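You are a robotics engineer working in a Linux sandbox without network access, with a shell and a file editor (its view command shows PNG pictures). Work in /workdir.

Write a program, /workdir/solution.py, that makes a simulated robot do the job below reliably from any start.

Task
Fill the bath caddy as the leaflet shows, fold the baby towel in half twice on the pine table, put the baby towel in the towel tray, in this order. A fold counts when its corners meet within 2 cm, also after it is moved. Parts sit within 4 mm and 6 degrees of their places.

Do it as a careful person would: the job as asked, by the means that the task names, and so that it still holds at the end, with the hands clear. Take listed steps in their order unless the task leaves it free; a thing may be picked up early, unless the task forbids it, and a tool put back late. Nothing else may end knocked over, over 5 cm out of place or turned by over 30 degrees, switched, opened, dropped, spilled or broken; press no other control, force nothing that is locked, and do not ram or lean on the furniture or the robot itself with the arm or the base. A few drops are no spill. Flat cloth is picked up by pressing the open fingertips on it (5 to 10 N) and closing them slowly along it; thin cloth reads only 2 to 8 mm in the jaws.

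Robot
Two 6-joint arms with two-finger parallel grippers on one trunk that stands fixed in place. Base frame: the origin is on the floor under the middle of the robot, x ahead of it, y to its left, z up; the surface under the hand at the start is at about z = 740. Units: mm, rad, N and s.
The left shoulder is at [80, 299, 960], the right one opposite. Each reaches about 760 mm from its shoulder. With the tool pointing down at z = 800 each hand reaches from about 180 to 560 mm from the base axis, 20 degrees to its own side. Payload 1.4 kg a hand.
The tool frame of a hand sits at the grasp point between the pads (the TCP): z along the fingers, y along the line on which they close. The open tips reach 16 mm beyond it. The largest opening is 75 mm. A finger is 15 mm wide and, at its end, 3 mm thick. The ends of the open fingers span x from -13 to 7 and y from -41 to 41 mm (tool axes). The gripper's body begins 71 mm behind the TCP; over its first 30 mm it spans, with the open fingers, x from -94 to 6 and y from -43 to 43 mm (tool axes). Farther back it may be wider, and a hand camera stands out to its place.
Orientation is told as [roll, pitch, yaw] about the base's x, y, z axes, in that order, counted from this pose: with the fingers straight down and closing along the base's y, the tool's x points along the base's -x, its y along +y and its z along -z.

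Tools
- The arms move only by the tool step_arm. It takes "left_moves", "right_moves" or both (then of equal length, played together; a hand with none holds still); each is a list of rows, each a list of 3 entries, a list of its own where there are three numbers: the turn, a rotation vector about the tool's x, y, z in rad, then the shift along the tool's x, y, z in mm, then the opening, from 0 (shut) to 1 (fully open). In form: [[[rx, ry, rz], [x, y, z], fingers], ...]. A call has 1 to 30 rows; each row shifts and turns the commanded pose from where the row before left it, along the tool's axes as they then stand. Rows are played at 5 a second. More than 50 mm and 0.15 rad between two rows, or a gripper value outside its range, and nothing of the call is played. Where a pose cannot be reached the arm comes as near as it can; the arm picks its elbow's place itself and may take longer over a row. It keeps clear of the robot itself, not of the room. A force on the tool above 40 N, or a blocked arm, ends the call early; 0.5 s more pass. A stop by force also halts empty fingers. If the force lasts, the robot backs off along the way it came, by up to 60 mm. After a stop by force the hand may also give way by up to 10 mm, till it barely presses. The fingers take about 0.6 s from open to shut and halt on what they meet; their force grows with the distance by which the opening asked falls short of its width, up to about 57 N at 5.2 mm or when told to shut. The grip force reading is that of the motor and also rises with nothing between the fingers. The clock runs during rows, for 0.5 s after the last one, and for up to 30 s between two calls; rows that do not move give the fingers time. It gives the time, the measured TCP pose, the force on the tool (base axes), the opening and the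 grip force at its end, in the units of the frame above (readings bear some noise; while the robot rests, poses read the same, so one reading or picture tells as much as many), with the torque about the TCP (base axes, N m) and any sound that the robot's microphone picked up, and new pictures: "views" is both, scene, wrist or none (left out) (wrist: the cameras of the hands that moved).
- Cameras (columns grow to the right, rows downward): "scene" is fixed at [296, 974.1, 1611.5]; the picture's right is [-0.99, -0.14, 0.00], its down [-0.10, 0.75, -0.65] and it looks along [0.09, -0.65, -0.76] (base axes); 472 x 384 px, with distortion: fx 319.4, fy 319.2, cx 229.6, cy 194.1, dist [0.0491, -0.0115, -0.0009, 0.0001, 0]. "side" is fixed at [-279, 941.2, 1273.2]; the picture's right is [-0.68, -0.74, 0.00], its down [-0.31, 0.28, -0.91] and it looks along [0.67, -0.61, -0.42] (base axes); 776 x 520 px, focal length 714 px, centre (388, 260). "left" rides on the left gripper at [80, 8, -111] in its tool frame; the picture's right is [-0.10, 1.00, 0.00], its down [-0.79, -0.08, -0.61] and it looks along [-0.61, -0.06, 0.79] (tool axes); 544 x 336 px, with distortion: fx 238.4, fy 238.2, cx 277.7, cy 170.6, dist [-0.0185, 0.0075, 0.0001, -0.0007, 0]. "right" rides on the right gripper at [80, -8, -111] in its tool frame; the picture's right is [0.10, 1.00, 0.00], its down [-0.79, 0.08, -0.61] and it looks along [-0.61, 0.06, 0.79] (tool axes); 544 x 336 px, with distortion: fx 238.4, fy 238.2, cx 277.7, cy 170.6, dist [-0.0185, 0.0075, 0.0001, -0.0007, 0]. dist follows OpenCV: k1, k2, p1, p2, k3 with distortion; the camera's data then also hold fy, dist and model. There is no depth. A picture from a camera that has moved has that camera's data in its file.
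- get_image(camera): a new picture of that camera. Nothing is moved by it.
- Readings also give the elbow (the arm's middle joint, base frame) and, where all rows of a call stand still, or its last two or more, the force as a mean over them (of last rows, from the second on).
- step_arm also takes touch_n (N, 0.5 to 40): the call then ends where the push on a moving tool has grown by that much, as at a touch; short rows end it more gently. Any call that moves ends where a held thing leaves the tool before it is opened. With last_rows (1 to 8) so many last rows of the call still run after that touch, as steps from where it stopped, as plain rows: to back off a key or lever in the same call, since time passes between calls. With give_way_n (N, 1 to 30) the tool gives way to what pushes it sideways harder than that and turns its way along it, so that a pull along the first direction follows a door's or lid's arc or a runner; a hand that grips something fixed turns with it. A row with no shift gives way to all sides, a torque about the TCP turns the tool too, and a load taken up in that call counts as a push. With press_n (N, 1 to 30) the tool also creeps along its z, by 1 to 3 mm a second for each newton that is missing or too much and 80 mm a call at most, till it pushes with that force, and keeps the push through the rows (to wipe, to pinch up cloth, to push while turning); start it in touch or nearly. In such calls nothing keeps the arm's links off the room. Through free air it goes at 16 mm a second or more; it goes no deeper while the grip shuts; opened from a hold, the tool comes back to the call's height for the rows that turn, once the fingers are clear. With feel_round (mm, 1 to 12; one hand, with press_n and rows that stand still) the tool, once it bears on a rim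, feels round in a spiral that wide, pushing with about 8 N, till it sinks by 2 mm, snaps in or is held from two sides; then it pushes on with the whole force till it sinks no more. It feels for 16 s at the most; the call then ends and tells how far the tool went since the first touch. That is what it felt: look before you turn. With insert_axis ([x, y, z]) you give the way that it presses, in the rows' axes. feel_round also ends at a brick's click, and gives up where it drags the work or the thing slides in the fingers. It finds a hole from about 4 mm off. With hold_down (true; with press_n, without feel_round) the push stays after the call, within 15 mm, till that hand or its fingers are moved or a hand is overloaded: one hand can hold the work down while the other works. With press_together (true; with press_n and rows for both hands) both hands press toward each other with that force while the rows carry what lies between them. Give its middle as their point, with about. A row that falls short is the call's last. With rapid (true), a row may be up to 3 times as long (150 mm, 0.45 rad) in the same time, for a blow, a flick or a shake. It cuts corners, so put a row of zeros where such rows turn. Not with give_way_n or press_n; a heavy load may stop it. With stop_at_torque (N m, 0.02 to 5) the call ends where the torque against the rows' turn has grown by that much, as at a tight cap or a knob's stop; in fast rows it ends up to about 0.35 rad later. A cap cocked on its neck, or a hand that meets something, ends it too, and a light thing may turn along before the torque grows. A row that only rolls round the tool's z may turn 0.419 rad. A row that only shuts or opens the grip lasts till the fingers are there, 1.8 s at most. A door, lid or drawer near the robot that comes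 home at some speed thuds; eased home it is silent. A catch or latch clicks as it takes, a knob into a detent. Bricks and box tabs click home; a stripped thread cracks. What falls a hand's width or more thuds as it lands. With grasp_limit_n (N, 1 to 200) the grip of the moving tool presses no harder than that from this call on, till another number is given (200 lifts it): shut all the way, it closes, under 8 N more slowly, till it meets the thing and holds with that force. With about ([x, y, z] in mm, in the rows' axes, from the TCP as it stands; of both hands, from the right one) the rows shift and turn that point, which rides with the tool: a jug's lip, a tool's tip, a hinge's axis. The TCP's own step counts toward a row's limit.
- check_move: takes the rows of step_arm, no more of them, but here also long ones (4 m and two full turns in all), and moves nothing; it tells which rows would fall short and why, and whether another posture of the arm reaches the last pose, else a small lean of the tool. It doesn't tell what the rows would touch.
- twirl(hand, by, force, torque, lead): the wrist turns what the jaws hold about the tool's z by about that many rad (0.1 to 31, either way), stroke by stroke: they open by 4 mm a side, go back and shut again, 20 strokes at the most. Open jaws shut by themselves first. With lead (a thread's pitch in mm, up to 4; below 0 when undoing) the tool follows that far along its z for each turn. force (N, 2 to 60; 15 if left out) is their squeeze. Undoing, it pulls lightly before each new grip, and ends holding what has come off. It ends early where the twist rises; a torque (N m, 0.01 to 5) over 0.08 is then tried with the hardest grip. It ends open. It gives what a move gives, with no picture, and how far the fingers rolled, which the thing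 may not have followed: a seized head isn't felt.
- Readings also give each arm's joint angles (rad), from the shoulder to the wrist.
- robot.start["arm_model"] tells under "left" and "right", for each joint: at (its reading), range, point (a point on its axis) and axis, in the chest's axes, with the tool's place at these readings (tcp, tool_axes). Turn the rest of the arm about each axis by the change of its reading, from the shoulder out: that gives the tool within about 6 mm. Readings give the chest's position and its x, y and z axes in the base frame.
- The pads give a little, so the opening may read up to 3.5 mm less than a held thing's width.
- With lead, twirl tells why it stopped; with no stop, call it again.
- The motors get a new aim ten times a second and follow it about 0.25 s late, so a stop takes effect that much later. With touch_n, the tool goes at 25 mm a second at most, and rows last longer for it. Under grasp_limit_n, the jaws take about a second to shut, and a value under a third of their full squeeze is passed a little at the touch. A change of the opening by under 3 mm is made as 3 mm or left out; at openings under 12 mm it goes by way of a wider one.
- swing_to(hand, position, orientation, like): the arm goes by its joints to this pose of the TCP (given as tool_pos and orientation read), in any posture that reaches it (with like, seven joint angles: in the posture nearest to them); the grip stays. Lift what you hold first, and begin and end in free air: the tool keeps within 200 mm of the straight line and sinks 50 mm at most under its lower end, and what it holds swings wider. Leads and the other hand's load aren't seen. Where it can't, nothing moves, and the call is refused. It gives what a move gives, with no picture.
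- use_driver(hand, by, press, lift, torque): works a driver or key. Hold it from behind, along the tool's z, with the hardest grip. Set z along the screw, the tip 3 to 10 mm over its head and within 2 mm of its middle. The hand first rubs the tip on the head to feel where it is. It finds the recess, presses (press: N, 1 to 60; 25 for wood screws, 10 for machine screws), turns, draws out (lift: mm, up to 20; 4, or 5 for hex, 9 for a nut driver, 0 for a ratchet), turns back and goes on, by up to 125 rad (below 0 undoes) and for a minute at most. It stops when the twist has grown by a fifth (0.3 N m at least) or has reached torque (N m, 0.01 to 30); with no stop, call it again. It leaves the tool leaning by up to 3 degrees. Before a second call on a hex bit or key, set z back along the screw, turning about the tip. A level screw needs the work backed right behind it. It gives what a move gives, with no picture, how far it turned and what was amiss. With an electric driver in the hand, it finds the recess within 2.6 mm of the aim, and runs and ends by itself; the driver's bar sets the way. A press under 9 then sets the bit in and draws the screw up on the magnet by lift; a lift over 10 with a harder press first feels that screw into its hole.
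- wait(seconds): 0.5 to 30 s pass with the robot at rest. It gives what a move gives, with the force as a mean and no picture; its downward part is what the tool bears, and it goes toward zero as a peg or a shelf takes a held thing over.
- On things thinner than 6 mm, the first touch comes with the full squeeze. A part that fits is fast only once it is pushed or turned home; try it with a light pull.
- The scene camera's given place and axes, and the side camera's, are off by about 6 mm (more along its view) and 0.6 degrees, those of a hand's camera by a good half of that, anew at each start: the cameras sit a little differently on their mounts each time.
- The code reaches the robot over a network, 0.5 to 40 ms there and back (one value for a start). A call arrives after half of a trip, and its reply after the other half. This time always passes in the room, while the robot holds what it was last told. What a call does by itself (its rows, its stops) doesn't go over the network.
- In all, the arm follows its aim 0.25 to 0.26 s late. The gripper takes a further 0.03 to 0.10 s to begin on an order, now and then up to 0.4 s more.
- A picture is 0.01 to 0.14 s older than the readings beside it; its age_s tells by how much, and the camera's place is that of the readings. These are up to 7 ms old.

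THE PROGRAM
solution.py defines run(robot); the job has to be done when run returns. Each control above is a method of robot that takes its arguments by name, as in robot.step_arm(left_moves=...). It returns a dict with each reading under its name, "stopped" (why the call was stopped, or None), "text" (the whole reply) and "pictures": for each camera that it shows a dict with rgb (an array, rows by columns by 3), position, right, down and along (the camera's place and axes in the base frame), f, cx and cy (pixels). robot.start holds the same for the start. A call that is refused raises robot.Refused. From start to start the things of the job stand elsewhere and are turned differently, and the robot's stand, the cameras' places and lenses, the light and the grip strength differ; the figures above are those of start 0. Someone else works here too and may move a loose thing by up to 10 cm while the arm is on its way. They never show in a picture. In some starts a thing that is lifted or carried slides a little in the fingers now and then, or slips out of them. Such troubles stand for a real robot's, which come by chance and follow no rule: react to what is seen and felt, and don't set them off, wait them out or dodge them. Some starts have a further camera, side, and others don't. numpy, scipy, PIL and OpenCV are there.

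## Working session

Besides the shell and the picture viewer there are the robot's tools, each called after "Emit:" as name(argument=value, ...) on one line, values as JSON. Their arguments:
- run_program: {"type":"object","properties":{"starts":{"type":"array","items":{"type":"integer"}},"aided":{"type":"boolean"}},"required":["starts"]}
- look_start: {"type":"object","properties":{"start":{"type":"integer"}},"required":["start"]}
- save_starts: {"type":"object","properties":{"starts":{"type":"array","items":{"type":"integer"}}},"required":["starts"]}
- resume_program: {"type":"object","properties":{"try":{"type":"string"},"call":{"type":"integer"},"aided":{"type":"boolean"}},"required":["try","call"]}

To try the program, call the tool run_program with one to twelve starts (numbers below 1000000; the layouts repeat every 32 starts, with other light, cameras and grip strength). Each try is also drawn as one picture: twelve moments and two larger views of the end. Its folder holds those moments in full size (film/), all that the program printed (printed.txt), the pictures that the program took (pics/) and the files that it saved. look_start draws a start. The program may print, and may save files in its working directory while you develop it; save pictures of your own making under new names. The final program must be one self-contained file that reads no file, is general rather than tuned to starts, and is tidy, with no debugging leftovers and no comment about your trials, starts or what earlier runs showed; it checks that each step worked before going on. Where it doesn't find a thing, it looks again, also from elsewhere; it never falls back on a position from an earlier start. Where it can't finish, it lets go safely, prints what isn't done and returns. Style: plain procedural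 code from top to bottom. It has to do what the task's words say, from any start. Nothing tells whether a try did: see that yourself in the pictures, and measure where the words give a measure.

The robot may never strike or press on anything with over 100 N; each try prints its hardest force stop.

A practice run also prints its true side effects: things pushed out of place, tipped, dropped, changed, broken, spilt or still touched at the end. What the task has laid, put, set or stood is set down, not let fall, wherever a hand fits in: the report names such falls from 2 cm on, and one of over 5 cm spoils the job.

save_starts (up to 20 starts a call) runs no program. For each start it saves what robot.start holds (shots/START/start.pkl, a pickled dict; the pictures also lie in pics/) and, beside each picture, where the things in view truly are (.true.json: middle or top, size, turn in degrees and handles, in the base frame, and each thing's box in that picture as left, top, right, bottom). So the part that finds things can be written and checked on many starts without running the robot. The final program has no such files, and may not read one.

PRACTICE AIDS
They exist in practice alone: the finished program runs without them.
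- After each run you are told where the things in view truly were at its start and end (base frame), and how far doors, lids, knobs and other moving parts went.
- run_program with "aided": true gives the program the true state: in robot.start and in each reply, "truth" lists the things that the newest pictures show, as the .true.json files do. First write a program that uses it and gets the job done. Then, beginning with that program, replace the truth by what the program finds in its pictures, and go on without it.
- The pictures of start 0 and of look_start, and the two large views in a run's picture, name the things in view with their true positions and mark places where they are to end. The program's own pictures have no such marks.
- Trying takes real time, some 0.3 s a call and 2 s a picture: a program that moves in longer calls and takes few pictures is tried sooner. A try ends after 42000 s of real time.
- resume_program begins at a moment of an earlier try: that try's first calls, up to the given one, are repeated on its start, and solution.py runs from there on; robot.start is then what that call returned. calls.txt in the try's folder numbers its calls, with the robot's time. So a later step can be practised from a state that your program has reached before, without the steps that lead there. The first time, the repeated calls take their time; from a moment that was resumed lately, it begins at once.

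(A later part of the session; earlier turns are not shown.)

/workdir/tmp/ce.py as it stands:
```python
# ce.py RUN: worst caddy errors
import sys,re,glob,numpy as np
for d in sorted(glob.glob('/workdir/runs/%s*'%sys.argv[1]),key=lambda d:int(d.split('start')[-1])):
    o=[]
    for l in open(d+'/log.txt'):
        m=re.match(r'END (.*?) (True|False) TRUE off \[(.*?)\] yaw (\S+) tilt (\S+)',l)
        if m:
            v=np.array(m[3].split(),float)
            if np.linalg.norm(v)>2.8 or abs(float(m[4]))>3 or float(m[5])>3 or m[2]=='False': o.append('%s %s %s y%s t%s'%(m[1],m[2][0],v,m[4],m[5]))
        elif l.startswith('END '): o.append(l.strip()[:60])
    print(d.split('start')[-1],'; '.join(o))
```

```bash
cd /workdir/tmp && cat cl.sh; python ts.py 135; python t3.py 135; python ce.py 135
```

```text
#!/bin/bash
# cl.sh RUNGLOB [extra pattern]: compact caddy log
for d in /workdir/runs/$1*; do echo "# ${d##*/}"; grep -E "^(PLAN|RECOVER|REGAIN|Error|Trace|.*Error|.*Trouble| SITS| FINAL|  CREEP${2:+|$2})" $d/log.txt | sed -e 's/array//g; s/  */ /g' | cut -c1-170; done
300 L(-9 11)R(7 20) | r3.6 (-8 10)(-12 18)(-18 12) =21 | r7.9 (-6 8)(-9 16)(-7 2) =18 | j (-7 2)(-10 3)(-6 -5)z29 =10
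301 L(-6 11)R(9 17) | r3.8 (-6 10)(1 7)(-12 5) =13 | r8.6 (-6 9)(0 10)(-1 -5) =16 | j (-6 6)(-1 7)(0 -4) =11
302 L(-6 8)R(5 14) | r4.9 (-6 8)(0 10)(-4 0) =11 | r8.4 (-6 2)(-1 7)(2 -11) =18 | j (-6 1)(0 2)(5 -7) =14
303 L(-2 6)R(3 13) | r5.0 (-2 5)(5 6)(0 -4) =11 | r8.5 (-4 1)(2 5)(8 -14) =19 | j (-3 1)(4 2)(11 -8)z26 =17
304 L(-4 5)R(3 11) | r4.3 (-5 5)(-1 12)(-2 1) =12 | r8.7 (-5 0)(-3 9)(4 -9) =19 | j (-5 1)(-5 2)(6 -5) =13
305 L(-4 7)R(6 13) | r5.5 (-5 5)(7 8)(2 0) =12 | r9.0 (-4 2)(8 9)(15 -9) =21 | j (-4 1)(8 3)(18 -5) =23
306 L(-1 6)R(7 10) | l4.7 (-1 6)(-5 21)(-12 9) =21 | r7.8 (-3 2)(-8 17)(-5 2) =18 | j (-3 -1)(-8 2)(-5 -2)z31 =8
308 L(-1 3)R(6 10) | r6.0 (-2 4)(2 4)(-1 -9) =13 | r8.3 (0 2)(4 5)(7 -16) =21 | j (0 1)(2 2)(10 -11) =16
309 L(-2 6)R(7 12) | r4.9 (-3 6)(0 6)(-5 -5) =12 | r8.7 (-4 3)(-1 5)(5 -13) =19 | j (-4 1)(-1 2)(8 -9) =16
310 L(-4 7)R(5 12) | r5.1 (-5 7)(-7 10)(-18 -5)z30 =19 | r7.8 (-4 7)(-6 11)(-9 -10)z28 =21 | j (-4 3)(-6 3)(-6 -11)z27 =14
311 L(-4 12)R(16 19) | r5.1 (-4 12)(0 11)(-17 7) =18 | r8.0 (-5 8)(0 9)(-7 -5) =16 | j (-5 3)(-1 4)(-5 -8) =12
339 
135 300 -0.05 r d140 w3.2 sc9 R (7 20) g (13 18) k (-12 12 32) (-19 4) e (-12 18) (-18 12) 21*
135 301 -0.05 r d140 w3.8 sc-9 R (9 17) g (14 18) k (3 0 34) (-10 -5) e (1 7) (-12 5) 13
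135 302 -0.05 r d130 w4.9 sc-4 R (5 14) g (10 14) k (1 4 31) (-6 -8) e (0 10) (-4 0) 10
135 303 0.0 r d160 w5.0 sc-10 R (3 13) g (8 12) k (5 2 29) (-2 -9) e (5 6) (0 -4) 11
135 304 0.0 r d140 w3.9 sc-5 R (3 11) g (6 11) k (2 -7 45) (-6 -16) e (-1 12) (-2 1) 12
135 305 0.0 r d130 w5.1 sc-14 R (6 13) g (9 11) k (7 -1 37) (-1 -9) e (7 8) (2 0) 12
135 306 -0.1 l d0 w4.7 sc4 R (7 10) g (13 9) k (-3 6 41) (-17 -5) e (-5 21) (-12 9) 21*
135 308 0.0 r d60 w3.8 sc-10 R (6 10) g (7 10) k (2 -7 35) (-4 -18) e (2 4) (-1 -9) 13
135 309 -0.05 r d130 w4.9 sc-9 R (7 12) g (11 10) k (2 0 30) (-7 -11) e (0 6) (-5 -5) 12
135 310 -0.05 r d160 w5.0 sc0 R (5 12) g (10 13) k (-5 4 28) (-13 -14) e (-7 10) (-18 -5) 18
135 311 -0.05 r d140 w4.6 sc-4 R (16 19) g (20 18) k (-1 6 28) (-18 -10) e (0 11) (-17 7) 18
300 
301 
302 
303 duck T [ 2.2  2.  -0.5] y2 t0
304 
305 thermometer T [-2.8 -1.5  0. ] y0 t4
306 
308 
309 
310 thermometer T [1.7 2.  0. ] y0 t4
311 
339 
```

```bash
cd /workdir/tmp && ./cl.sh 135_start339 | tail -30; cat ../runs/135_start339/printed.txt | tail; python st2.py 118:1,1.5,1.5,0 119:1,1.5,.5,1 130:1,1.5,.5,1 131:1,1.5,.5,1 134:0,0,0,0 135:2.5,-.5,2.5,2.5
```

```text
# 135_start339
REGAIN 29 left None [ 6.7 19.1 -28.7 25.3 -14.4 25.3]
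PLAN 97 first divider final c6 (0, 18) l0.2 [438.5 571.7 745.9]
 SITS 142 first divider True s0.90 n68 (([ 0. , -1.4, -0.2]), -180, 't0') TRUE off [-0. -1. 0.] yaw 0 tilt 0
PLAN 142 second divider final c3 (0, 18) l0.2 [427.8 517.7 746.3]
 SITS 219 second divider True s0.91 n67 (([ 0.1, -0.9, -0.1]), 180, 't1') TRUE off [-0. -1. 0.] yaw 0 tilt 0
PLAN 219 soap [430. 670. 740.] c15 (2, 6) l0.7 [537.3 634.4 740.4]
REGAIN 236 left stopped in row 6 (left hand): the held thing left the tool; the commanded pose is now the measured one [ -3.2 -45.2 -3. 6.2 -13.6 -10.8]
REGAIN 237 right stopped in row 6 (left hand): the held thing left the tool; the commanded pose is now the measured one [-12.1 12.3 -19.7 -16.1 -15.3 -25.2]
RECOVER 240 soap it slipped out of the fingers [533.1 630. 812.5] [([532.0, 638.0, 752.0], 0, 146.0)]
PLAN 260 soap [430. 670. 740.] c21 (2, 6) l-0.6 [528.5 648.9 759.3]
PLAN 290 soap final cinf (0, 0) l-1.3 [557.5 697.7 758.7]
While moving the soap: it slipped out of the fingers
Stopped, because the soap could not be brought to its place. Not done: the soap is not in its place in the caddy; the cream jar is not in its place in the caddy; the duck is not in its place in the caddy; the bath foam bottle is not in its place in the caddy; the shampoo bottle is not in its place in the caddy; the body milk bottle is not in its place in the caddy; the massage oil bottle is not in its place in the caddy; the hairbrush is not in its place in the caddy; the thermometer is not in its place in the caddy; the towel is not folded twice; the towel is not in the tray.
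118 10 [-4.9  7.1  4.1 14.9  0.   0.  -5.2  6.6 -4.   8.  -7.8 -2.  -5.4  1.7 -3.6  2.4  2.8 -9.7]
119 5 [ -5.8   8.7   7.2  15.7   0.    0.   -6.    7.7  -3.7   9.2 -10.1  -0.3  -7.    1.6  -3.1   2.4   2.5  -8.8]
130 9 [ -4.8   9.6   6.9  17.2   0.    0.   -4.6   8.2  -0.1   6.   -4.4  -3.4  -5.2   1.7  -0.4   1.9   5.3 -10.6]
131 3 [ -8.   12.2   9.4  16.8   0.    0.   -8.   10.2  -6.2  10.4 -12.5   2.6  -7.7   1.6  -3.8   1.8  -1.2  -8.9]
134 12 [ -6.5   8.6   6.9  15.7   0.    0.   -6.3   8.4  -5.4   7.8 -10.7  -1.2  -6.5   1.8  -4.1   2.1   2.4 -10.6]
135 10 [-6.2  7.6  4.5 13.6  0.   0.  -6.7  7.3 -2.3  6.8 -7.2 -2.4 -6.8  1.4 -3.3  2.   3.9 -8.6]
49 [-5.8  8.5  6.  15.4  0.   0.  -5.9  7.8 -3.4  7.6 -8.3 -1.7 -6.2  1.7 -3.   2.1  3.1 -9.7] 
 [3.1 2.6 4.4 3.8 0.  0.  3.1 2.2 4.6 4.4 5.3 4.4 2.2 1.5 4.5 1.8 5.5 2.7]
0.143 (4, -1, 3, 2) [28.4 17.9  5.7 12.2]
0.144 (3, -1, 3, 2) [25.1 18.3  8.4 10.6]
0.144 (3, -1, 2, 2) [25.1 18.5  7.2 11.4]
0.145 (3, -1, 3, 3) [25.1 19.   7.7 10.6]
0.181 (0, 0, 0, 0) [24.5 22.9 16.3 11.2]
```

```bash
cd /workdir && cat src/p5_plan.py src/p6_caddy.py
```

```text
# ------------------------------------------------------------------ planning

LEANS = np.arange(-1.3, 1.31, 0.1)
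APPROACH = 70.0
GRIP_GAP, RELEASE_GAP = 7.0, 2.0
PALM = np.array([[x, y, -70, 17] for x in (-79, -56, -32, -9) for y in (-28, 0, 28)] + [[-44, 0, z, 33] for z in (-100, -130, -166)]
                + [[x, 8, -125, 16] for x in (5, 30, 55)] + [[88, 8, -118, 23]], float)


def finger_spheres(opening):
    """Spheres (x, y, z, radius) that fill the two fingers."""
    spheres = []
    for z in (14.5, 10, 5, 0, -6, -13, -21, -30, -40, -52):
        radius = np.interp(z, [-47, -27, -7, 3, 16], [23, 15, 9, 6, 3]) / 2
        back = np.interp(z, [-48, -42, -33, -7, 16], [-93, -63, -45, -23, -5])
        spheres += [[x, side * (opening / 2 + radius), z, radius] for side in (1, -1)
                    for x in np.linspace(back + radius, 7 - radius, int((7 - back) / max(2 * radius, 7)) + 2)]
    return np.array(spheres)


def hand_spheres(opening):
    return np.vstack([finger_spheres(opening), PALM])


def arm_spheres(arm, q, spheres):
    """The tool's spheres and those of the wrist and forearm, in the room."""
    p, R, points, axes = chain(arm, q + arm.offsets)
    links = [[*points[4] - 63 * axes[4], 42], [*points[3], 48], [*0.7 * points[3] + 0.3 * points[2], 45]]
    return np.vstack([np.c_[spheres[:, :3] @ R.T + p, spheres[:, 3]], links])


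def bodies(world, but=()):
    """The pose and solids of all that is known to stand about."""
    found = [((np.zeros(3), np.eye(3)), ROBOT_SOLIDS), (world.caddy, CADDY_SOLIDS), *world.stands.values()]
    if world.leaflet is not None:
        found.append(((world.leaflet[0], world.leaflet[1] @ rot_y(np.arctan(LEAFLET_SLOPE))), [LEAFLET_SOLID]))
    return found + [(thing.pose, thing.solids) for thing in world.things
                    if thing.pose is not None and all(thing is not other for other in but)]


def obstacles(world, but=()):
    return gather(bodies(world, but))


def in_caddy(world, point):
    return np.abs(placed(point, invert(world.caddy))[:2] / [133, 71]).max() < 1


def grip_gap(world, thing):
    """How far from each side of a thing the open jaws come down."""
    return 4.0 if in_caddy(world, thing.pose[0]) and not thing.socket else GRIP_GAP


def lowest(spheres):
    return (spheres[:, 2] - spheres[:, 3]).min()


def grasps_of(thing):
    """Every way to hold a thing, with the tool's pose in the thing's frame; those that leave its foot out of sight
    are disliked, and so are those like one that has failed."""
    own = gather([((np.zeros(3), np.eye(3)), thing.solids)])
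    grasps = []
    for number, (point, bite, width, ways, dislike) in enumerate(thing.grips):
        for way in ways:
            for step, lean in enumerate(LEANS):
                R = tool_axes(2 * np.pi * way / YAWS, lean)
                p = point - R[:, 2] * (16 - bite)
                if clearance(np.c_[PALM[:, :3] @ R.T + p, PALM[:, 3]], own) > 1:
                    across, _, along = (placed(thing.points, invert((p, R))) - [80, 8, -111]).T
                    unseen = np.clip(((across / along).max() + 0.12) / 0.03, 0, 3) ** 2
                    tried = sum(number == key[0] and abs(wrap(way - key[1], YAWS)) < 3 and abs(step - key[2]) < 3 for key in thing.spurned)
                    grasps.append(Record(key=(number, way, step), tool=(p, R), point=np.array(point, float), width=width,
                                         dislike=dislike + unseen + 4 * tried))
    return grasps


def grasp_cost(arm, solids, pose, grasp, spheres, lift):
    """How awkward it is to come to a thing at this pose with open jaws, and to lift it; inf if it can't be done."""
    p, R = compose(pose, grasp.tool)
    if R[2, 2] > -0.2 or abs(R[2, 1]) > 0.3 + 0.15 * (pose[1][2, 2] > 0.8):
        return np.inf
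    postures = []
    for offset in (0 * UP, lift * UP, -APPROACH * R[:, 2], lift / 2 * UP, -APPROACH / 2 * R[:, 2]):
        postures.append(motors_for(arm, p + offset, R))
        if slack(postures[-1]) < 0.035:
            return np.inf
    spheres = np.vstack([arm_spheres(arm, q, spheres) for q in postures])
    free, room, bend = clearance(spheres, solids), min(map(slack, postures)), min(elbow_bend(arm, q) for q in postures)
    if free < 0 or lowest(spheres) < TABLE + 0.5:
        return np.inf
    return ((max(10 - free, 0) / 3) ** 2 + (max(0.15 - room, 0) / 0.07) ** 2 + (max(1.15 - bend, 0) / 0.25) ** 2
            + 3 * (1 + R[2, 2]) * (3 if R[2, 0] > 0 else 1) + (postures[0][5] / 2) ** 2)


def grasp_costs(arm, solids, pose, grasps, gap, lift):
    hands = {width: hand_spheres(min(width + 2 * gap, 75)) for width in {grasp.width for grasp in grasps}}
    return np.array([grasp_cost(arm, solids, pose, grasp, hands[grasp.width], lift) for grasp in grasps])


def ways_to_put(arm, solids, thing, grasps, pose, lift):
    """For each grasp, the cost of setting the thing at a pose or at the best one that is alike, and that pose."""
    costs = dict(zip((grasp.key for grasp in grasps), grasp_costs(arm, solids, pose, grasps, RELEASE_GAP, lift)))
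    best = [min((costs.get((number, (way + turn) % YAWS, step), np.inf), turn) for turn in range(0, YAWS, YAWS // thing.alike))
            for number, way, step in (grasp.key for grasp in grasps)]
    return np.array([cost for cost, _ in best]), [(pose[0], pose[1] @ rot_z(2 * np.pi * turn / YAWS)) for _, turn in best]


def place_of(caddy, thing):
    return compose(caddy, (thing.place, np.eye(3)))


def is_near_place(world, thing):
    return thing.pose is not None and is_upright(thing.pose) and np.linalg.norm(thing.pose[0] - place_of(world.caddy, thing)[0]) < 15


def turn_off(thing, pose, place):
    """How far a thing at this pose is turned from its place."""
    return wrap(yaw_of(pose[1]) - yaw_of(place[1]), 2 * np.pi / thing.alike) * (thing.alike < YAWS)


def cheapest(picks, puts, grasps, final):
    costs, poses = puts
    k = (picks + costs).argmin()
    return Record(cost=picks[k] + costs[k], grasp=grasps[k], goal=poses[k], final=final)


def free_spot(world, solids, avoid=()):
    """An empty spot of the table within easy reach, away from the points to avoid.
    The table is known to reach as far as things have stood on it."""
    def worth(spot):
        gap = clearance(np.array([[*spot + 20 * UP, 0]]), solids)
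        return (min([gap, 90, *(np.linalg.norm(spot - point) - 130 for point in avoid)]) - 4 * max(50 - gap, 0)
                - 0.1 * np.linalg.norm(spot[:2] - [350, 350]))
    near, left = min([340, *(p[0] + 25 for p in world.stood)]), max([745, *(p[1] - 25 for p in world.stood)])
    return max((spot for spot in grid(np.array([400, 565, TABLE]), 150, 240, 15) if spot[0] >= near and spot[1] <= left), key=worth)


def halts(world, thing, solids):
    """Poses at which a thing may be gripped anew: turned where it stands or at its place, or at a free spot."""
    (p, R), place, spot = thing.pose, place_of(world.caddy, thing), free_spot(world, solids)
    turns = [rot_z(turn) for turn in np.radians([-120, -90, -60, -30, 30, 60, 90, 120])]
    middle = np.r_[placed(thing.points.mean(0), thing.pose)[:2], TABLE]
    lying = [compose((spot, rot_z(yaw)), (p - middle, R)) for yaw in np.radians(range(0, 360, 30)) if not is_upright(thing.pose)]
    if thing.foot:
        return lying + [(place[0], turn @ place[1]) for turn in turns if thing.alike == 1]
    return (lying + [(p, turn @ rot_z(yaw_of(R))) for turn in turns if is_upright(thing.pose) and thing.alike < YAWS]
            + [(spot, rot_z(yaw)) for yaw in np.arange(0, 2 * np.pi / thing.alike - 0.01, np.pi / 6)])


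def plan_transfer(arm, world, thing, gone=()):
    """The grasp for a thing and the pose to bring it to: its place or, where no grasp does for both, a halt on the way."""
    solids, grasps = obstacles(world, [thing, *gone]), grasps_of(thing)
    dislikes, place = np.array([grasp.dislike for grasp in grasps]), place_of(world.caddy, thing)
    if is_near_place(world, thing) and abs(turn_off(thing, thing.pose, place)) < 0.3:
        thing.pose = thing.pose[0], rot_z(-turn_off(thing, thing.pose, place) * thing.flat) @ thing.pose[1]
        return cheapest(grasp_costs(arm, solids, thing.pose, grasps, grip_gap(world, thing), 20), (dislikes, [place] * len(grasps)), grasps, True)
    picks = grasp_costs(arm, solids, thing.pose, grasps, grip_gap(world, thing), 45) + dislikes
    steep = (np.abs(LEANS[[grasp.key[2] for grasp in grasps]]) - 0.4).clip(0) * 15 * len(thing.spurned) * thing.socket
    puts = []
    for off, dislike in [((np.zeros(3), np.eye(3)), 0), *thing.releases]:
        costs, poses = ways_to_put(arm, solids, thing, grasps, compose(place, off), 56 - placed(thing.points, off)[:, 2].min())
        puts.append((costs + dislike + steep, poses))
    plans = [cheapest(picks, put, grasps, True) for put in puts]
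    last = np.min([costs for costs, _ in puts], 0) + dislikes
    if min(plan.cost for plan in plans) > 10 + picks.min() + last.min():
        for halt in halts(world, thing, solids):
            if halt[0] is thing.pose[0] or not is_upright(halt):
                put = grasp_costs(arm, solids, halt, grasps, GRIP_GAP, 5 if is_upright(halt) else 56), [halt] * len(grasps)
            else:
                put = ways_to_put(arm, solids, thing, grasps, halt, 56)
            plans.append(cheapest(picks, put, grasps, thing.foot > 0 and is_upright(halt)))
            if np.isfinite(plans[-1].cost):
                plans[-1].cost += 8 + (grasp_costs(arm, solids, halt, grasps, GRIP_GAP, 45) + last).min()
    return min(plans, key=lambda plan: plan.cost)


def plan_aside(arm, world, thing, avoid):
    solids, grasps = obstacles(world, [thing]), grasps_of(thing)
    picks = grasp_costs(arm, solids, thing.pose, grasps, GRIP_GAP, 45) + [grasp.dislike for grasp in grasps]
    spot = free_spot(world, solids, avoid)
    return min((cheapest(picks, ways_to_put(arm, solids, thing, grasps, (spot, rot_z(yaw)), 30), grasps, False)
                for yaw in np.arange(0, 2 * np.pi / thing.alike - 0.01, np.pi / 4)), key=lambda plan: plan.cost)


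def next_move(arm, world, thing):
    """The thing to move and its plan: this one, or first another that stands in the hand's way."""
    plan = plan_transfer(arm, world, thing)
    ends = [thing.pose[0], place_of(world.caddy, thing)[0]]
    ends += [end - 120 * rot_z(heading(arm, end))[:, 0] for end in ends]
    loose = [other for other in world.things if other is not thing and other.pose is not None and not other.placed and not other.foot]
    loose.sort(key=lambda other: min(np.linalg.norm(other.pose[0] - end) for end in ends))
    for count in range(1, len(loose) + 1 if plan.cost > 20 else 0):
        if plan_transfer(arm, world, thing, loose[:count]).cost < min(plan.cost - 12, 30):
            aside = plan_aside(arm, world, loose[count - 1], ends)
            if np.isfinite(aside.cost):
                return loose[count - 1], aside
    return thing, plan


def leanings(arm, p, R):
    """A tool's axes, leaning more and more outward or inward."""
    return (rot(-lean * rot_z(heading(arm, p))[:, 1]) @ R for lean in sorted(0.04 * np.arange(-18, 23), key=abs))


def lifted(arm, pose, height):
    """A pose above another, leaning as far as the arm needs for that."""
    p = np.asarray(pose[0], float) + height * UP
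    return p, next((R for R in leanings(arm, p, pose[1]) if reaches(arm, p, R, 0.03)), pose[1])


def raised(arm, q, spheres, height):
    """A posture above the given one in which the spheres are over a height, leaning as far as that takes."""
    p, R = forward(arm, q + arm.offsets)
    for leaned in leanings(arm, p, R):
        rise = max(height - p[2] - ((spheres[:, :3] @ leaned[2]) - spheres[:, 3]).min(), 0)
        above = motors_for(arm, p + rise * UP, leaned)
        if slack(above) > 0.02:
            return above
    return q


def route(arm, solids, spheres, goal, least):
    """Postures to a goal on the lowest way over a least height that keeps the spheres clear."""
    def gap(q):
        body = arm_spheres(arm, q, spheres)
        return min(clearance(body, solids), lowest(body) - TABLE)

    wanted, ways = min(22, gap(arm.q) - 2, gap(goal) - 2), []
    for height in np.arange(least, TABLE + 231, 20):
        stops = [arm.q, raised(arm, arm.q, spheres, height), raised(arm, goal, spheres, height), goal]
        legs = [joint_line(a, b, 0.06) for a, b in zip(stops, stops[1:])]
        ways.append((min(min(map(gap, legs[0] + legs[2])) - wanted, min(map(gap, legs[1])) - 22), legs))
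        if ways[-1][0] >= 0:
            break
    return max(ways, key=lambda way: way[0])[1]


# --------------------------------------------------------- filling the caddy

OVER_ALL = TABLE + 145
SURVEY = [((260, 330, 990), 0, -0.1), ((270, 620, 990), 0.5, 0.1), ((430, 600, 1000), 0.4, 0.4), ((430, 330, 1000), 0, 0.15)]
FURTHER = [((400, 120, 990), -0.2, 0.2), ((230, 170, 1000), -0.3, -0.05), ((330, 480, 990), 1.3, 0.1), ((370, 740, 990), 0.9, 0.65),
           ((540, 450, 990), 0.2, 0.45), ((450, 380, 960), -1.0, 0.1)]


def carried_spheres(arm, thing=None, held=None):
    spheres = hand_spheres(max(arm.grip * 75, arm.width))
    if thing:
        points = placed(thing.points[::len(thing.points) // 70 + 1], held)
        spheres = np.vstack([spheres, np.c_[points, np.ones(len(points))]])
    return spheres


def travel(arm, world, pose, thing=None, held=None):
    """Go over to above a tool pose. Gives the postures that lead down to it."""
    goal = motors_for(arm, *pose)
    if slack(goal) < 0:
        raise Trouble("a pose is out of reach")
    up, over, down = route(arm, obstacles(world, [thing]), carried_spheres(arm, thing, held), goal, TABLE + 60 if thing else OVER_ALL)
    follow((arm, up + over), rest=2, learn=0.15)
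    return down


def levelled(pose):
    return pose[0], rot_z(yaw_of(pose[1]))


def note_pose(world, thing, pose):
    thing.pose = pose
    world.stood.append(pose[0])
    if thing.stand and is_upright(pose) and not in_caddy(world, pose[0]):
        world.stands[thing.name] = (levelled(pose), [thing.stand])


def refit(views, world, thing):
    """Fit a resting thing anew: as it was, where its colours are, and turned. Gives the share of its
    outline that the pictures bear out; inf if too little of it is in sight."""
    p, R = thing.pose
    if is_upright(thing.pose):
        p, R = levelled((np.r_[p[:2], TABLE + (FLOOR if in_caddy(world, p) else thing.foot)], R))
    screens = obstacles(world, [thing])
    fit = fit_resting(views, thing, (p, R), 10, screens, 2)
    spots = np.r_[fit.pose[0][:2], p[2]] + grid(np.zeros(3), 27, 27, 3) @ rot_z(yaw_of(fit.pose[1])).T
    scores, guesses = probe_scores(views, colour_probes(thing), spots, fit.pose[1]), []
    if scores.max() > scores[len(scores) // 2] + 0.04:
        guesses.append((spots[scores.argmax()], R))
    if thing.alike < YAWS and not thing.socket and fit.share < 0.8 and fit.count >= 25:
        guesses += [(spots[scores.argmax()], rot_z(k * np.pi / 4) @ R) for k in range(1, 8 // thing.alike)]
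< truncated lines 291-397 >
...hing. Gives its pose in the tool's frame, or None if things were not as planned."""
    planned, opening = thing.pose, min(grasp.width + 2 * grip_gap(world, thing), 75)
    arm.grip = opening / 75
    p, R = compose(planned, grasp.tool)
    down = travel(arm, world, (p - APPROACH * R[:, 2], R))
    if len(down) > 1 and not as_planned(arm, world, thing, planned):
        return None
    follow((arm, down), rest=2)
    for back in (30, 0):
        if not as_planned(arm, world, thing, planned):
            back_out(arm, APPROACH - 30 if back == 0 else 1)
            return None
        p, R = compose(thing.pose, grasp.tool)
        move(arm, p - back * R[:, 2], R, -14 * R[:, 2], within=3.0 if back else 1.8, step=15)
    set_fingers(arm, 0, grasp_limit_n=thing.squeeze)
    if not holds(arm) or not -7 < arm.width - grasp.width < 5:
        set_fingers(arm, max(opening, min(arm.width + 6, 75)))
        back_out(arm)
        thing.pose = None
        thing.spurned.append(grasp.key)
        return None
    return see_gripped(look(arm), world, thing, grasp)


def jaws_frame(view, grasp):
    """The point between the jaws at which a thing is held, with y along the closing line and z upward."""
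    return placed(placed(grasp.point, invert(grasp.tool)), view.tool), axes_about(view.tool[1][:, 1], UP)


def hand_freedom(view, pose, grasp, shifts, turns):
    """How a held thing's pose may be wrong: across the jaws, between them and away from the camera,
    and turned about the gripped point sideways, about the closing line and about the upright."""
    point, axes = jaws_frame(view, grasp)
    return np.hstack([freedom(pose, shifts, [], (point, axes_about(axes[:, 1], pose[0] - view.p))), freedom(pose, [], turns, (point, axes))])


def see_gripped(view, world, thing, grasp):
    """The pose in the tool's frame of a thing that the jaws have just shut on."""
    closing = view.tool[1][:, 1]
    pose = thing.pose[0] - closing * ((placed(grasp.point, thing.pose) - view.tool[0]) @ closing), thing.pose[1]
    ways = hand_freedom(view, pose, grasp, [1.5, 0.8, 0.5], thing.sway)
    fit, share, _ = fit_outline([view], thing.parts, pose, ways, obstacles(world, [thing]), (8, 5, 3, 2, 2), sheen=0.5)
    return compose(invert(view.tool), fit if share > 0.4 else pose)


def axes_about(y, z):
    """Axes with this y, and their z as near as can be to the given one."""
    x = unit(np.cross(y, z))
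    return np.column_stack([x, y, np.cross(x, y)])


def see_in_hand(view, world, thing, grasp, gripped):
    """The held thing's pose in the tool's frame, from a picture, and whether it has slid since it was gripped.
    Its distance from the camera shows least well, and is changed only by a slide."""
    (p, R), screens, slides = compose(view.tool, gripped), obstacles(world, [thing]), []
    ways = hand_freedom(view, (p, R), grasp, [1.0, 0.8, 1.0], np.multiply(thing.sway, (1, 1.5, 0.4)))
    firm, share, _ = fit_outline([view], thing.parts, (p, R), ways, screens, (5, 3, 2, 2), sheen=0.5)
    for drop in range(-10, 31 if share < 0.78 else -10, 10):
        ways = freedom((p - drop * UP, R), [1.0, 0.8, 6], np.maximum(thing.sway, (0, 70, 0)), jaws_frame(view, grasp))
        fit = fit_outline([view], thing.parts, (p - drop * UP, R), ways, screens, (12, 8, 5, 3, 2, 2), sheen=0.5)
        slides.append((fit[1] * min(fit[2] / 30, 1) - 0.002 * abs(drop), fit[0]))
    worth, slid = max(slides, key=lambda slide: slide[0], default=(0, None))
    if worth > max(share + 0.11, 0.45):
        return compose(invert(view.tool), slid), True
    return compose(invert(view.tool), firm) if share > 0.35 else gripped, False


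def likeliest_error(ray, misses, rim):
    """The error of a held thing's measured foot that is most worth allowing for, when the foot met the rim
    at these measured offsets from its place. It is largest along the camera's ray."""
    draws = np.random.default_rng(0).standard_t(4, (1200, 4))
    errors = 0.8 * draws[:, :3] + 2.5 * draws[:, 3:] * ray
    weights = np.ones(len(errors))
    for offset in misses:
        weights *= 1 - 0.85 * ramp(-np.linalg.norm((offset + errors)[:, :2], axis=1), -1.6, 1.8)
    if misses:
        weights *= 0.02 + np.exp(-((np.clip(np.median(misses, 0)[2] - rim + 0.7, -6, 6) + errors[:, 2]) / 3) ** 2)
    near = np.exp(-((errors[:, None, :2] - errors[:, :2]) ** 2).sum(2) / 3) * weights
    best = near.sum(1).argmax()
    return np.r_[errors[best, :2], np.average(errors[:, 2], weights=near[best])] if misses else np.zeros(3)


def let_go(arm, world, thing, grasp):
    """Open as far as the neighbours allow, and back out."""
    solids = obstacles(world, [thing])
    gap = next((gap for gap in (8, 6, 4, 3) if clearance(arm_spheres(arm, arm.q, hand_spheres(grasp.width + 2 * gap)), solids) > 2), RELEASE_GAP)
    set_fingers(arm, min(grasp.width + 2 * gap, 75), rows=2)
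    back_out(arm)


def put_down(arm, world, thing, plan, hold):
    """Carry the held thing to the plan's goal and set it down there. Where it meets a rim it is lifted,
    and tried where the touches so far leave the most hope. What has no hole to guide it is measured before it is let go."""
    inside, caddy, error, misses = compose(invert(world.caddy), plan.goal), world.caddy, np.zeros(3), []
    tight = thing.socket and (plan.final or thing.stand is not None and is_upright(plan.goal))
    rim = thing.rim if plan.final else thing.stand[6] if tight else 0
    hover = max(rim, 34) + 5 if tight else 50 + FLOOR - placed(thing.points, inside)[:, 2].min() if plan.final else 10

    def tool_at(height):
        p, R = compose(caddy, inside) if plan.final else plan.goal
        return compose((p + height * UP - error, R), invert(hold.seen))

    def measure(spread):
        nonlocal caddy
        view = look(arm)
        if not holds(arm):
            raise Trouble("it slipped out of the fingers")
        hold.seen, slid = see_in_hand(view, world, thing, plan.grasp, hold.gripped)
        if slid:
            hold.gripped = hold.seen
            misses.clear()
        if plan.final:
            caddy = see_caddy(view, world, caddy, spread, contents(world, [(compose(view.tool, hold.seen), thing.solids)]))
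        return unit(compose(view.tool, hold.seen)[0] - view.p)

    measure(3)
    down = travel(arm, world, tool_at(56), thing, hold.seen)
    if len(down) > 1:
        measure(5)
    follow((arm, down), rest=2)
    ray = measure(4)
    for attempt in range(14 if tight else 6):
        error = likeliest_error(ray, misses, rim)
        for again in range(3):
            move(arm, *tool_at(hover), 12 * UP, within=1.0 if tight else 1.6, step=15, about=hold.seen[0])
            if tight and attempt == again == 0:
                measure(2)
            if np.linalg.norm(miss(arm, *tool_at(hover), hold.seen[0])[:2]) < (1.1 if tight else 2):
                break
        offset = hover * UP + sink(arm, *tool_at(hover), hold.seen[0], hover + (1 if thing.socket else 3))
        if tight and 8 <= offset[2] < rim - 5:
            offset += sink(arm, *tool_pose(arm), hold.seen[0], offset[2] - 2)
        landed = there = offset[2] < 8 or tight and sum(way[2] < rim - 9 for way in [offset, *misses]) > 1 and offset[2] < rim - 9
        if landed and plan.final and not tight:
            error, misses[:] = np.zeros(3), []
            measure(2)
            there = np.linalg.norm(miss(arm, *tool_at(0), hold.seen[0])[:2]) < 2.2 + 0.25 * attempt
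        if there:
            thing.pose = compose(tool_pose(arm), hold.seen)
            return let_go(arm, world, thing, plan.grasp)
        follow((arm, line(arm, tool_pose(arm), tool_at(hover + 6), 9, hold.seen[0])), learn=0)
        if not landed:
            misses.append(offset - error)
            ray = measure(2)
    raise Trouble("it did not go into its place")


def look_at_caddy(arm, world, postures):
    """Pictures from some postures (None: from here), with their poses set right by what they show of the caddy."""
    views, fits = [], []
    for q in postures:
        if q is not None:
            follow((arm, travel(arm, world, forward(arm, q + arm.offsets))), rest=2)
        views.append(look(arm))
        fits.append(see_caddy(views[-1], world, world.caddy, 4, contents(world)))
    for view, fit in zip(views, fits):
        view.p, view.R = compose(compose(world.caddy, invert(fit)), (view.p, view.R))
    return views


def sits_right(views, world, thing, leeway):
    """Measure a thing at its place in the caddy, and tell whether it sits within a share of what is allowed;
    None if too little of it is in sight."""
    place = place_of(world.caddy, thing)
    start = place[0], rot_z(yaw_of(thing.pose[1]))
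    middle = (thing.points.max(0) + thing.points.min(0)) / 2 * UP
    tilt = 80 if thing.socket and len(views) > 1 else 25
    ways = freedom(start, [3, 3, 1.2] if thing.socket else [5, 5, 1.2], [tilt, tilt, 100], (place[0] + 20 * UP, np.eye(3)))
    pose, share, count = fit_outline(views, thing.parts, start, ways, obstacles(world, [thing]))
    if count < 25:
        return None
    thing.pose = pose if share > 0.33 else None
    off = 0 if thing.socket else np.linalg.norm((placed(middle, pose) - place[0])[:2])
    lean = 1.15 * np.linalg.norm(pose[1][:2, 2]) if thing.name == "thermometer" and len(views) > 1 else 0
    return share > 0.33 and max(off / 4, np.degrees(max(abs(turn_off(thing, pose, place)), lean)) / 6) < leeway


def overlooks(arm, world, thing):
    """Postures, one from each side, in which the hand's camera has the steepest and freest view of a thing's place."""
    place, solids, best = place_of(world.caddy, thing), obstacles(world, [thing]), {}
    points = placed(thing.points[::len(thing.points) // 40 + 1], place)
    for yaw, lean, aside in product(np.arange(-1.8, 1.9, 0.4), np.arange(0, 1, 0.1), (-0.6, -0.3, 0, 0.3, 0.6)):
        R = rot_z(heading(arm, place[0])) @ rot_y(-lean) @ tool_axes(yaw)
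        ray = R @ unit(np.array([-0.25, aside, 0.95]))
        eye = points.mean(0) - 290 * ray
        p = eye - R @ arm.mount[0]
        q = motors_for(arm, p, R)
        if slack(q) > 0.05 and elbow_bend(arm, q) > 0.8 and p[2] > OVER_ALL + 20:
            best[yaw > 0] = min(best.get(yaw > 0, (9, q)), (ray[2] + screened(eye, points, solids).mean(), q), key=lambda item: item[0])
    return [q for _, q in best.values()]


def is_in_place(arm, world, thing, leeway):
    """Check a thing that has just been put in; one that no hole guides, from above."""
    postures = [] if thing.socket else overlooks(arm, world, thing)
    return sits_right(look_at_caddy(arm, world, postures or [None]), world, thing, leeway) in (True, None)


def lift(arm, height):
    p, R = tool_pose(arm)
    follow((arm, line(arm, (p, R), (p + height * UP, R), 12)))


def set_right(arm, world, thing, plan, held):
    """Bring the held thing, a little lifted, to its place close by, or give it the plan's direction where it stands."""
    start, (p, R) = tool_pose(arm), compose(tool_pose(arm), held)
    if plan.final:
        place = place_of(world.caddy, thing)
        goal = np.r_[place[0][:2], p[2]], rot_z(yaw_of(R) - turn_off(thing, (p, R), place))
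    else:
        goal = p, plan.goal[1]
    p, R = compose(goal, invert(held))
    stops = [start, (start[0] + 8 * UP, start[1]), (p + 8 * UP, R)] + [(p, R)] * thing.socket
    follow((arm, [q for a, b in zip(stops, stops[1:]) for q in line(arm, a, b, 15, held[0])]), learn=0)
    aim = p + 7 * UP
    for attempt in range(0 if thing.socket else 3):
        move(arm, aim, R, 12 * UP, within=1.2, step=15, about=held[0])
        error = (aim + sink(arm, aim, R, held[0], 7) - p) * [1, 1, 0]
        if np.linalg.norm(error) < 1.3:
            break
        aim = aim - 0.7 * error
    thing.pose = compose(tool_pose(arm), held)
    let_go(arm, world, thing, plan.grasp)


def transfer(arm, world, thing, plan):
    """Carry out one plan; a thing that can't be set down there is put back. Tells whether it could be gripped."""
    near = np.linalg.norm((plan.goal[0] - thing.pose[0])[:2]) < (8 if thing.socket else 15) and is_upright(thing.pose)
    held = pick_up(arm, world, thing, plan.grasp)
    if held is None:
        return False
    if near:
        set_right(arm, world, thing, plan, held)
        return True
    hold, back = Record(gripped=held, seen=held), Record(grasp=plan.grasp, goal=levelled(compose(tool_pose(arm), held)), final=False)
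    was_upright, thing.pose, thing.placed = is_upright(thing.pose), None, False
    try:
        lift(arm, 45)
        put_down(arm, world, thing, plan, hold)
    except Trouble:
        if holds(arm) and was_upright:
            put_down(arm, world, thing, back, hold)
        raise
    return True


def recover(arm, world):
    """Lower whatever is still held till it rests, let go and get clear."""
    p, R = tool_pose(arm)
    try:
        if holds(arm):
            sink(arm, p, R, np.zeros(3), min(p[2] - TABLE - 15, 90))
    except Trouble as trouble:
        print("While letting go: %s" % trouble)
    try:
        set_fingers(arm, min(arm.width + 6, 75), rows=2)
        back_out(arm, 40)
    except Trouble as trouble:
        print("While getting clear: %s" % trouble)
    world.doubted = True


def fill_in(arm, world, thing):
    """Bring one thing to its place in the caddy. One that is nearly there and can't be set better is left as it lies."""
    for attempt in range(8):
        if thing.pose is None or world.doubted:
            survey(arm, world)
        if thing.pose is None:
            raise Trouble("the " + thing.name + " was not found")
        moved, plan = next_move(arm, world, thing)
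        if np.isinf(plan.cost):
            break
        try:
            if transfer(arm, world, moved, plan) and plan.final:
                thing.placed = is_in_place(arm, world, thing, min(0.68 + 0.04 * attempt, 0.85))
        except Trouble as trouble:
            print("While moving the %s: %s" % (moved.name, trouble))
            moved.spurned.append(plan.grasp.key)
            recover(arm, world)
        if thing.placed:
            return
    if not is_near_place(world, thing):
        raise Trouble("the " + thing.name + " could not be brought to its place")
    thing.placed = thing.askew = True


def fill_caddy(arm, world):
    """Put all things into the caddy, look it over, and set right what doesn't sit right."""
    for attempt in range(4):
        for thing in world.things:
            if not thing.placed:
                fill_in(arm, world, thing)
        views = look_at_caddy(arm, world, calibration_postures(arm, world.caddy, 4))
        for thing in world.things:
            right = sits_right(views, world, thing, 0.92) in (True, None)
            thing.askew = not right and is_near_place(world, thing) and (thing.askew or attempt == 3)
            thing.placed = right or thing.askew
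        if all(thing.placed for thing in world.things):
            return
    raise Trouble("not all things are in the caddy")
```

```bash
cd /workdir && sed -n 48,162p src/p6_caddy.py; ls runs/135_start339 runs/135_start339/pics | tail -50; tail -30 runs/135_start339/log.txt | cut -c1-220
```

```text
    spots = np.r_[fit.pose[0][:2], p[2]] + grid(np.zeros(3), 27, 27, 3) @ rot_z(yaw_of(fit.pose[1])).T
    scores, guesses = probe_scores(views, colour_probes(thing), spots, fit.pose[1]), []
    if scores.max() > scores[len(scores) // 2] + 0.04:
        guesses.append((spots[scores.argmax()], R))
    if thing.alike < YAWS and not thing.socket and fit.share < 0.8 and fit.count >= 25:
        guesses += [(spots[scores.argmax()], rot_z(k * np.pi / 4) @ R) for k in range(1, 8 // thing.alike)]
    if thing.alike == 1 and thing.socket and is_upright(fit.pose):
        guesses.append(turned_round(thing, fit.pose))
    other = max((fit_resting(views, thing, guess, 10, screens, 2) for guess in guesses), key=lambda other: other.support, default=fit)
    fit = other if other.share > fit.share + 0.05 and other.support > fit.support + 3 * (other.share < fit.share + 0.12) else fit
    if fit.count >= 25 and fit.share > 0.45 and np.linalg.norm(fit.pose[0] - p) < 42:
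        note_pose(world, thing, fit.pose)
    return fit.share if fit.count >= 45 or fit.share > 0.45 else np.inf


def see_caddy(view, world, caddy, spread, screens):
    """The caddy's pose as this picture shows it, from a guess; the world's caddy follows it."""
    for doubt in (spread, 8):
        fit, share, count, _ = fit_caddy(view, caddy, [doubt, doubt, doubt / 2 + 1, 8, 8, 4 * doubt], (2 * doubt + 3, 6, 4, 2, 2), screens)
        if share > 0.55 and count > 30 or share > 0.8 and count > 13:
            move_caddy(world, fit)
            return fit
    if share < 0.35 and in_sight(view, project(view, placed(CADDY_EDGES[0], caddy))).sum() > 170:
        raise Trouble("the caddy is not where it was")
    return caddy


def move_caddy(world, pose):
    level = np.r_[pose[0][:2], TABLE], rot_z(yaw_of(pose[1]))
    for thing in world.things:
        if is_near_place(world, thing):
            thing.pose = compose(level, compose(invert(world.caddy), thing.pose))
    world.caddy = level


def contents(world, held=(), moved=(np.zeros(3), np.eye(3))):
    """The solids of the things, with those in the caddy moved by a pose."""
    found = [*held] + [(compose(moved, thing.pose) if thing.placed else thing.pose, thing.solids) for thing in world.things if thing.pose is not None]
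    return gather(found) if found else None


def locate_caddy(views, world):
    """Find the caddy anew if it has been moved."""
    def best_fit(poses):
        screens = [contents(world, [], compose(pose, invert(world.caddy))) for pose in poses]
        return max((fit_caddy(view, pose, [8, 8, 4, 8, 8, 50], (16, 10, 6, 4, 2, 2), screen) for view in views for pose, screen in zip(poses, screens)),
                   key=lambda fit: fit[1] * fit[2])

    fit = best_fit([world.caddy])
    if fit[1] < 0.55 or fit[2] < 70:
        top = [[x, y, 40] for x in range(-128, 129, 16) for y in (13, 67)] + [[x, y, 40] for x in (103, 129) for y in range(-66, 10, 12)]
        wood = [[x, y, 0] for x in range(-128, 129, 16) for y in (-85, 85)] + [[x, y, 0] for x in (-147, 147) for y in range(-64, 65, 16)]
        probes, spots = [(np.array(top, float), "white"), (np.array(wood, float), "pine")], grid(world.caddy[0], 132, 132, 6)
        scores = [(probe_scores(views, probes, spots, turn), turn) for turn in (world.caddy[1] @ rot_z(yaw) for yaw in np.radians(np.arange(-45, 46, 3)))]
        fit = best_fit([(spots[score.argmax()], turn) for score, turn in sorted(scores, key=lambda item: -item[0].max())[:5]])
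    if fit[1] > 0.55 and fit[2] > 70:
        move_caddy(world, fit[0])


def locate(views, world, tipped):
    """Find in the pictures whichever things are not where they were known to be."""
    locate_caddy(views, world)
    for thing in world.things:
        if thing.pose is not None and not thing.placed and refit(views, world, thing) < 0.3:
            thing.pose = None
    for thing in sorted((thing for thing in world.things if thing.pose is None), key=lambda thing: (thing.foot, -thing.solids[0][6])):
        mates = [world.stands[other.name][0][0] for other in world.things if other.name in world.stands and other.mate == thing.mate and other is not thing]
        hints = [(p - R @ thing.mate, R) for p in mates for R in map(rot_z, np.arange(YAWS) * 2 * np.pi / YAWS)]
        fits = [search_thing(views, thing, np.eye(3), bodies(world), hints)]
        fits += [search_thing(views, thing, tip, bodies(world), []) for tip in thing.fallen if tipped or thing.spurned]
        if any(fits):
            note_pose(world, thing, max(filter(None, fits), key=lambda fit: fit.support).pose)


def survey(arm, world):
    """Look over the table, and from further places while a thing is missing."""
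    views, world.doubted = [], False
    for places in (SURVEY, FURTHER):
        for point, yaw, lean in places:
            follow((arm, travel(arm, world, lifted(arm, (point, tool_axes(yaw, lean)), 0))), rest=2, learn=0.15)
            views.append(look(arm))
        if world.leaflet is None:
            world.leaflet = find_leaflet(views)[0]
        locate(views, world, places is FURTHER)
        if all(thing.pose is not None for thing in world.things):
            return


def as_planned(arm, world, thing, planned):
    """Look, and tell whether the thing and its neighbours are where the plan took them to be.
    What is in the caddy is half hidden, and goes by where the caddy is seen."""
    view = look(arm)
    if is_near_place(world, thing):
        see_caddy(view, world, world.caddy, 4, contents(world))
    for other in [other for other in world.things if other.pose is not None and not is_near_place(world, other)]:
        near = other.alarms < 2 and np.linalg.norm(other.pose[0] - planned[0]) < 220
        if (near or other is thing) and refit([view], world, other) < (0.25 if other is thing else 0.1):
            other.pose, other.alarms, world.doubted = None, other.alarms + 1, True
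            return False
    return np.linalg.norm(thing.pose[0] - planned[0]) < 28 and np.linalg.norm(rot_vector(planned[1].T @ thing.pose[1])) < 0.7


def back_out(arm, distance=APPROACH):
    p, R = tool_pose(arm)
    follow((arm, line(arm, (p, R), (p - distance * R[:, 2], R), 18)), learn=0.15)


def holds(arm):
    return arm.grip == 0 and arm.width > 0.4


def pick_up(arm, world, thing, grasp):
    """Grip a thing. Gives its pose in the tool's frame, or None if things were not as planned."""
    planned, opening = thing.pose, min(grasp.width + 2 * grip_gap(world, thing), 75)
    arm.grip = opening / 75
191_left.json
191_left.png
194_left.json
194_left.png
201_left.json
201_left.png
219_left.json
219_left.png
235_left.json
235_left.png
253_left.json
253_left.png
257_left.json
257_left.png
260_left.json
260_left.png
263_left.json
263_left.png
271_left.json
271_left.png
276_left.json
276_left.png
277_scene.json
277_scene.png
283_left.json
283_left.png
287_left.json
287_left.png
292_left.json
292_left.png
296_left.json
296_left.png
297_scene.json
297_scene.png
301_left.json
301_left.png
304_left.json
304_left.png
307_left.json
307_left.png
316_left.json
316_left.png
320_left.json
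320_left.png
324_left.json
324_left.png
328_left.json
328_left.png
329_scene.json
329_scene.png
  move 192 [-1.2  1.  -2.1]
  move 196 [-0.9  0.4 -2.5]
  SINK 199 h 37.9 miss [-0.9  0.4 -2.5] at [ 1.2 -0.6] end [ 1.3 -0.6]
  hand 202 ['s0.96 n55'] e-5,-1,-0 y-0 t1/1 d [0.6 0.3 0.1] [-6.   2.   1.6] w 3.1
  caddy cs1.00 n205 (array([-0.5, -0.9,  0.2]), array([-0.2, -0.5, -1.6]))
  AIM [ 0.7 -0.1 -0.5] 2
  SINK 215 h 2.4 miss [0.8 0.5 0.2] at [0.9 0.4] end [0.9 0.4]
 letgo 215 z 6.4 [-1.0, -0.5, 4.3]
  caddy cs1.00 n204 (array([2.2, 1.2, 0.8]), array([  3.7, -11.4,   1.2]))
 SITS 219 second divider True s0.91 n67 (array([ 0.1, -0.9, -0.1]), 180, 't1') TRUE off [-0. -1.  0.] yaw 0 tilt 0
== soap mark 219
PLAN 219 soap [430. 670. 740.] c15 (2, 6) l0.7 [537.3 634.4 740.4]
  refit 222 soap 0.91 s0.91 n65 e3,6,-0 y-0 t0/0
  refit 225 soap 0.93 s0.93 n72 e3,3,1 y0 t0/0
  move 226 [-0.9  2.2  1. ]
  refit 228 soap 0.96 s0.96 n85 e-0,3,3 y-0 t0/0
  move 232 [-1.6  0.2 -2.3]
 picked 235 True w 51.5 ['s0.93 n75'] [0.5 2.  0.3]
REGAIN 236 left stopped in row 6 (left hand): the held thing left the tool; the commanded pose is now the measured one [ -3.2 -45.2  -3.    6.2 -13.6 -10.8]
REGAIN 237 right stopped in row 6 (left hand): the held thing left the tool; the commanded pose is now the measured one [-12.1  12.3 -19.7 -16.1 -15.3 -25.2]
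RECOVER 240 soap it slipped out of the fingers [533.1 630.  812.5] [([532.0, 638.0, 752.0], 0, 146.0)]
survey 260 [('soap', 'e-8,1,9 y7 t81/0'), ('cream', 'e4,6,0 t0/0'), ('duck', 'e-1,2,1 y-1 t0/0'), ('bath ', 'e1,-0,1 t0/0'), ('shamp', 'e-2,1,2 t0/0'), ('body ', 'e-1,0,1 t1/0'), ('massa', 'e1,7,0 t0/0'), ('hairb', 'e-1,
PLAN 260 soap [430. 670. 740.] c21 (2, 6) l-0.6 [528.5 648.9 759.3]
  refit 263 soap 0.96 s0.98 n48 e-2,-1,6 y5 t82/0
  refit 266 soap 0.79 s0.73 n55 e-21,-55,6 y6 t82/0
  refit 269 soap 0.62 s0.19 n62 e-21,-55,6 y6 t82/0
 picked 273 False w 66.1 ['s0.77 n174'] None
survey 290 [('soap', 'e1,-4,5 y8 t96/0'), ('cream', 'e4,6,0 t0/0'), ('duck', 'e0,2,1 y-3 t0/0'), ('bath ', 'e1,3,0 t0/0'), ('shamp', 'e-0,1,2 t0/0'), ('body ', 'e2,1,1 t0/0'), ('massa', 'e-0,1,0 t0/0'), ('hairb', 'e-1,1,
PLAN 290 soap final cinf (0, 0) l-1.3 [557.5 697.7 758.7]
OVER 294
```

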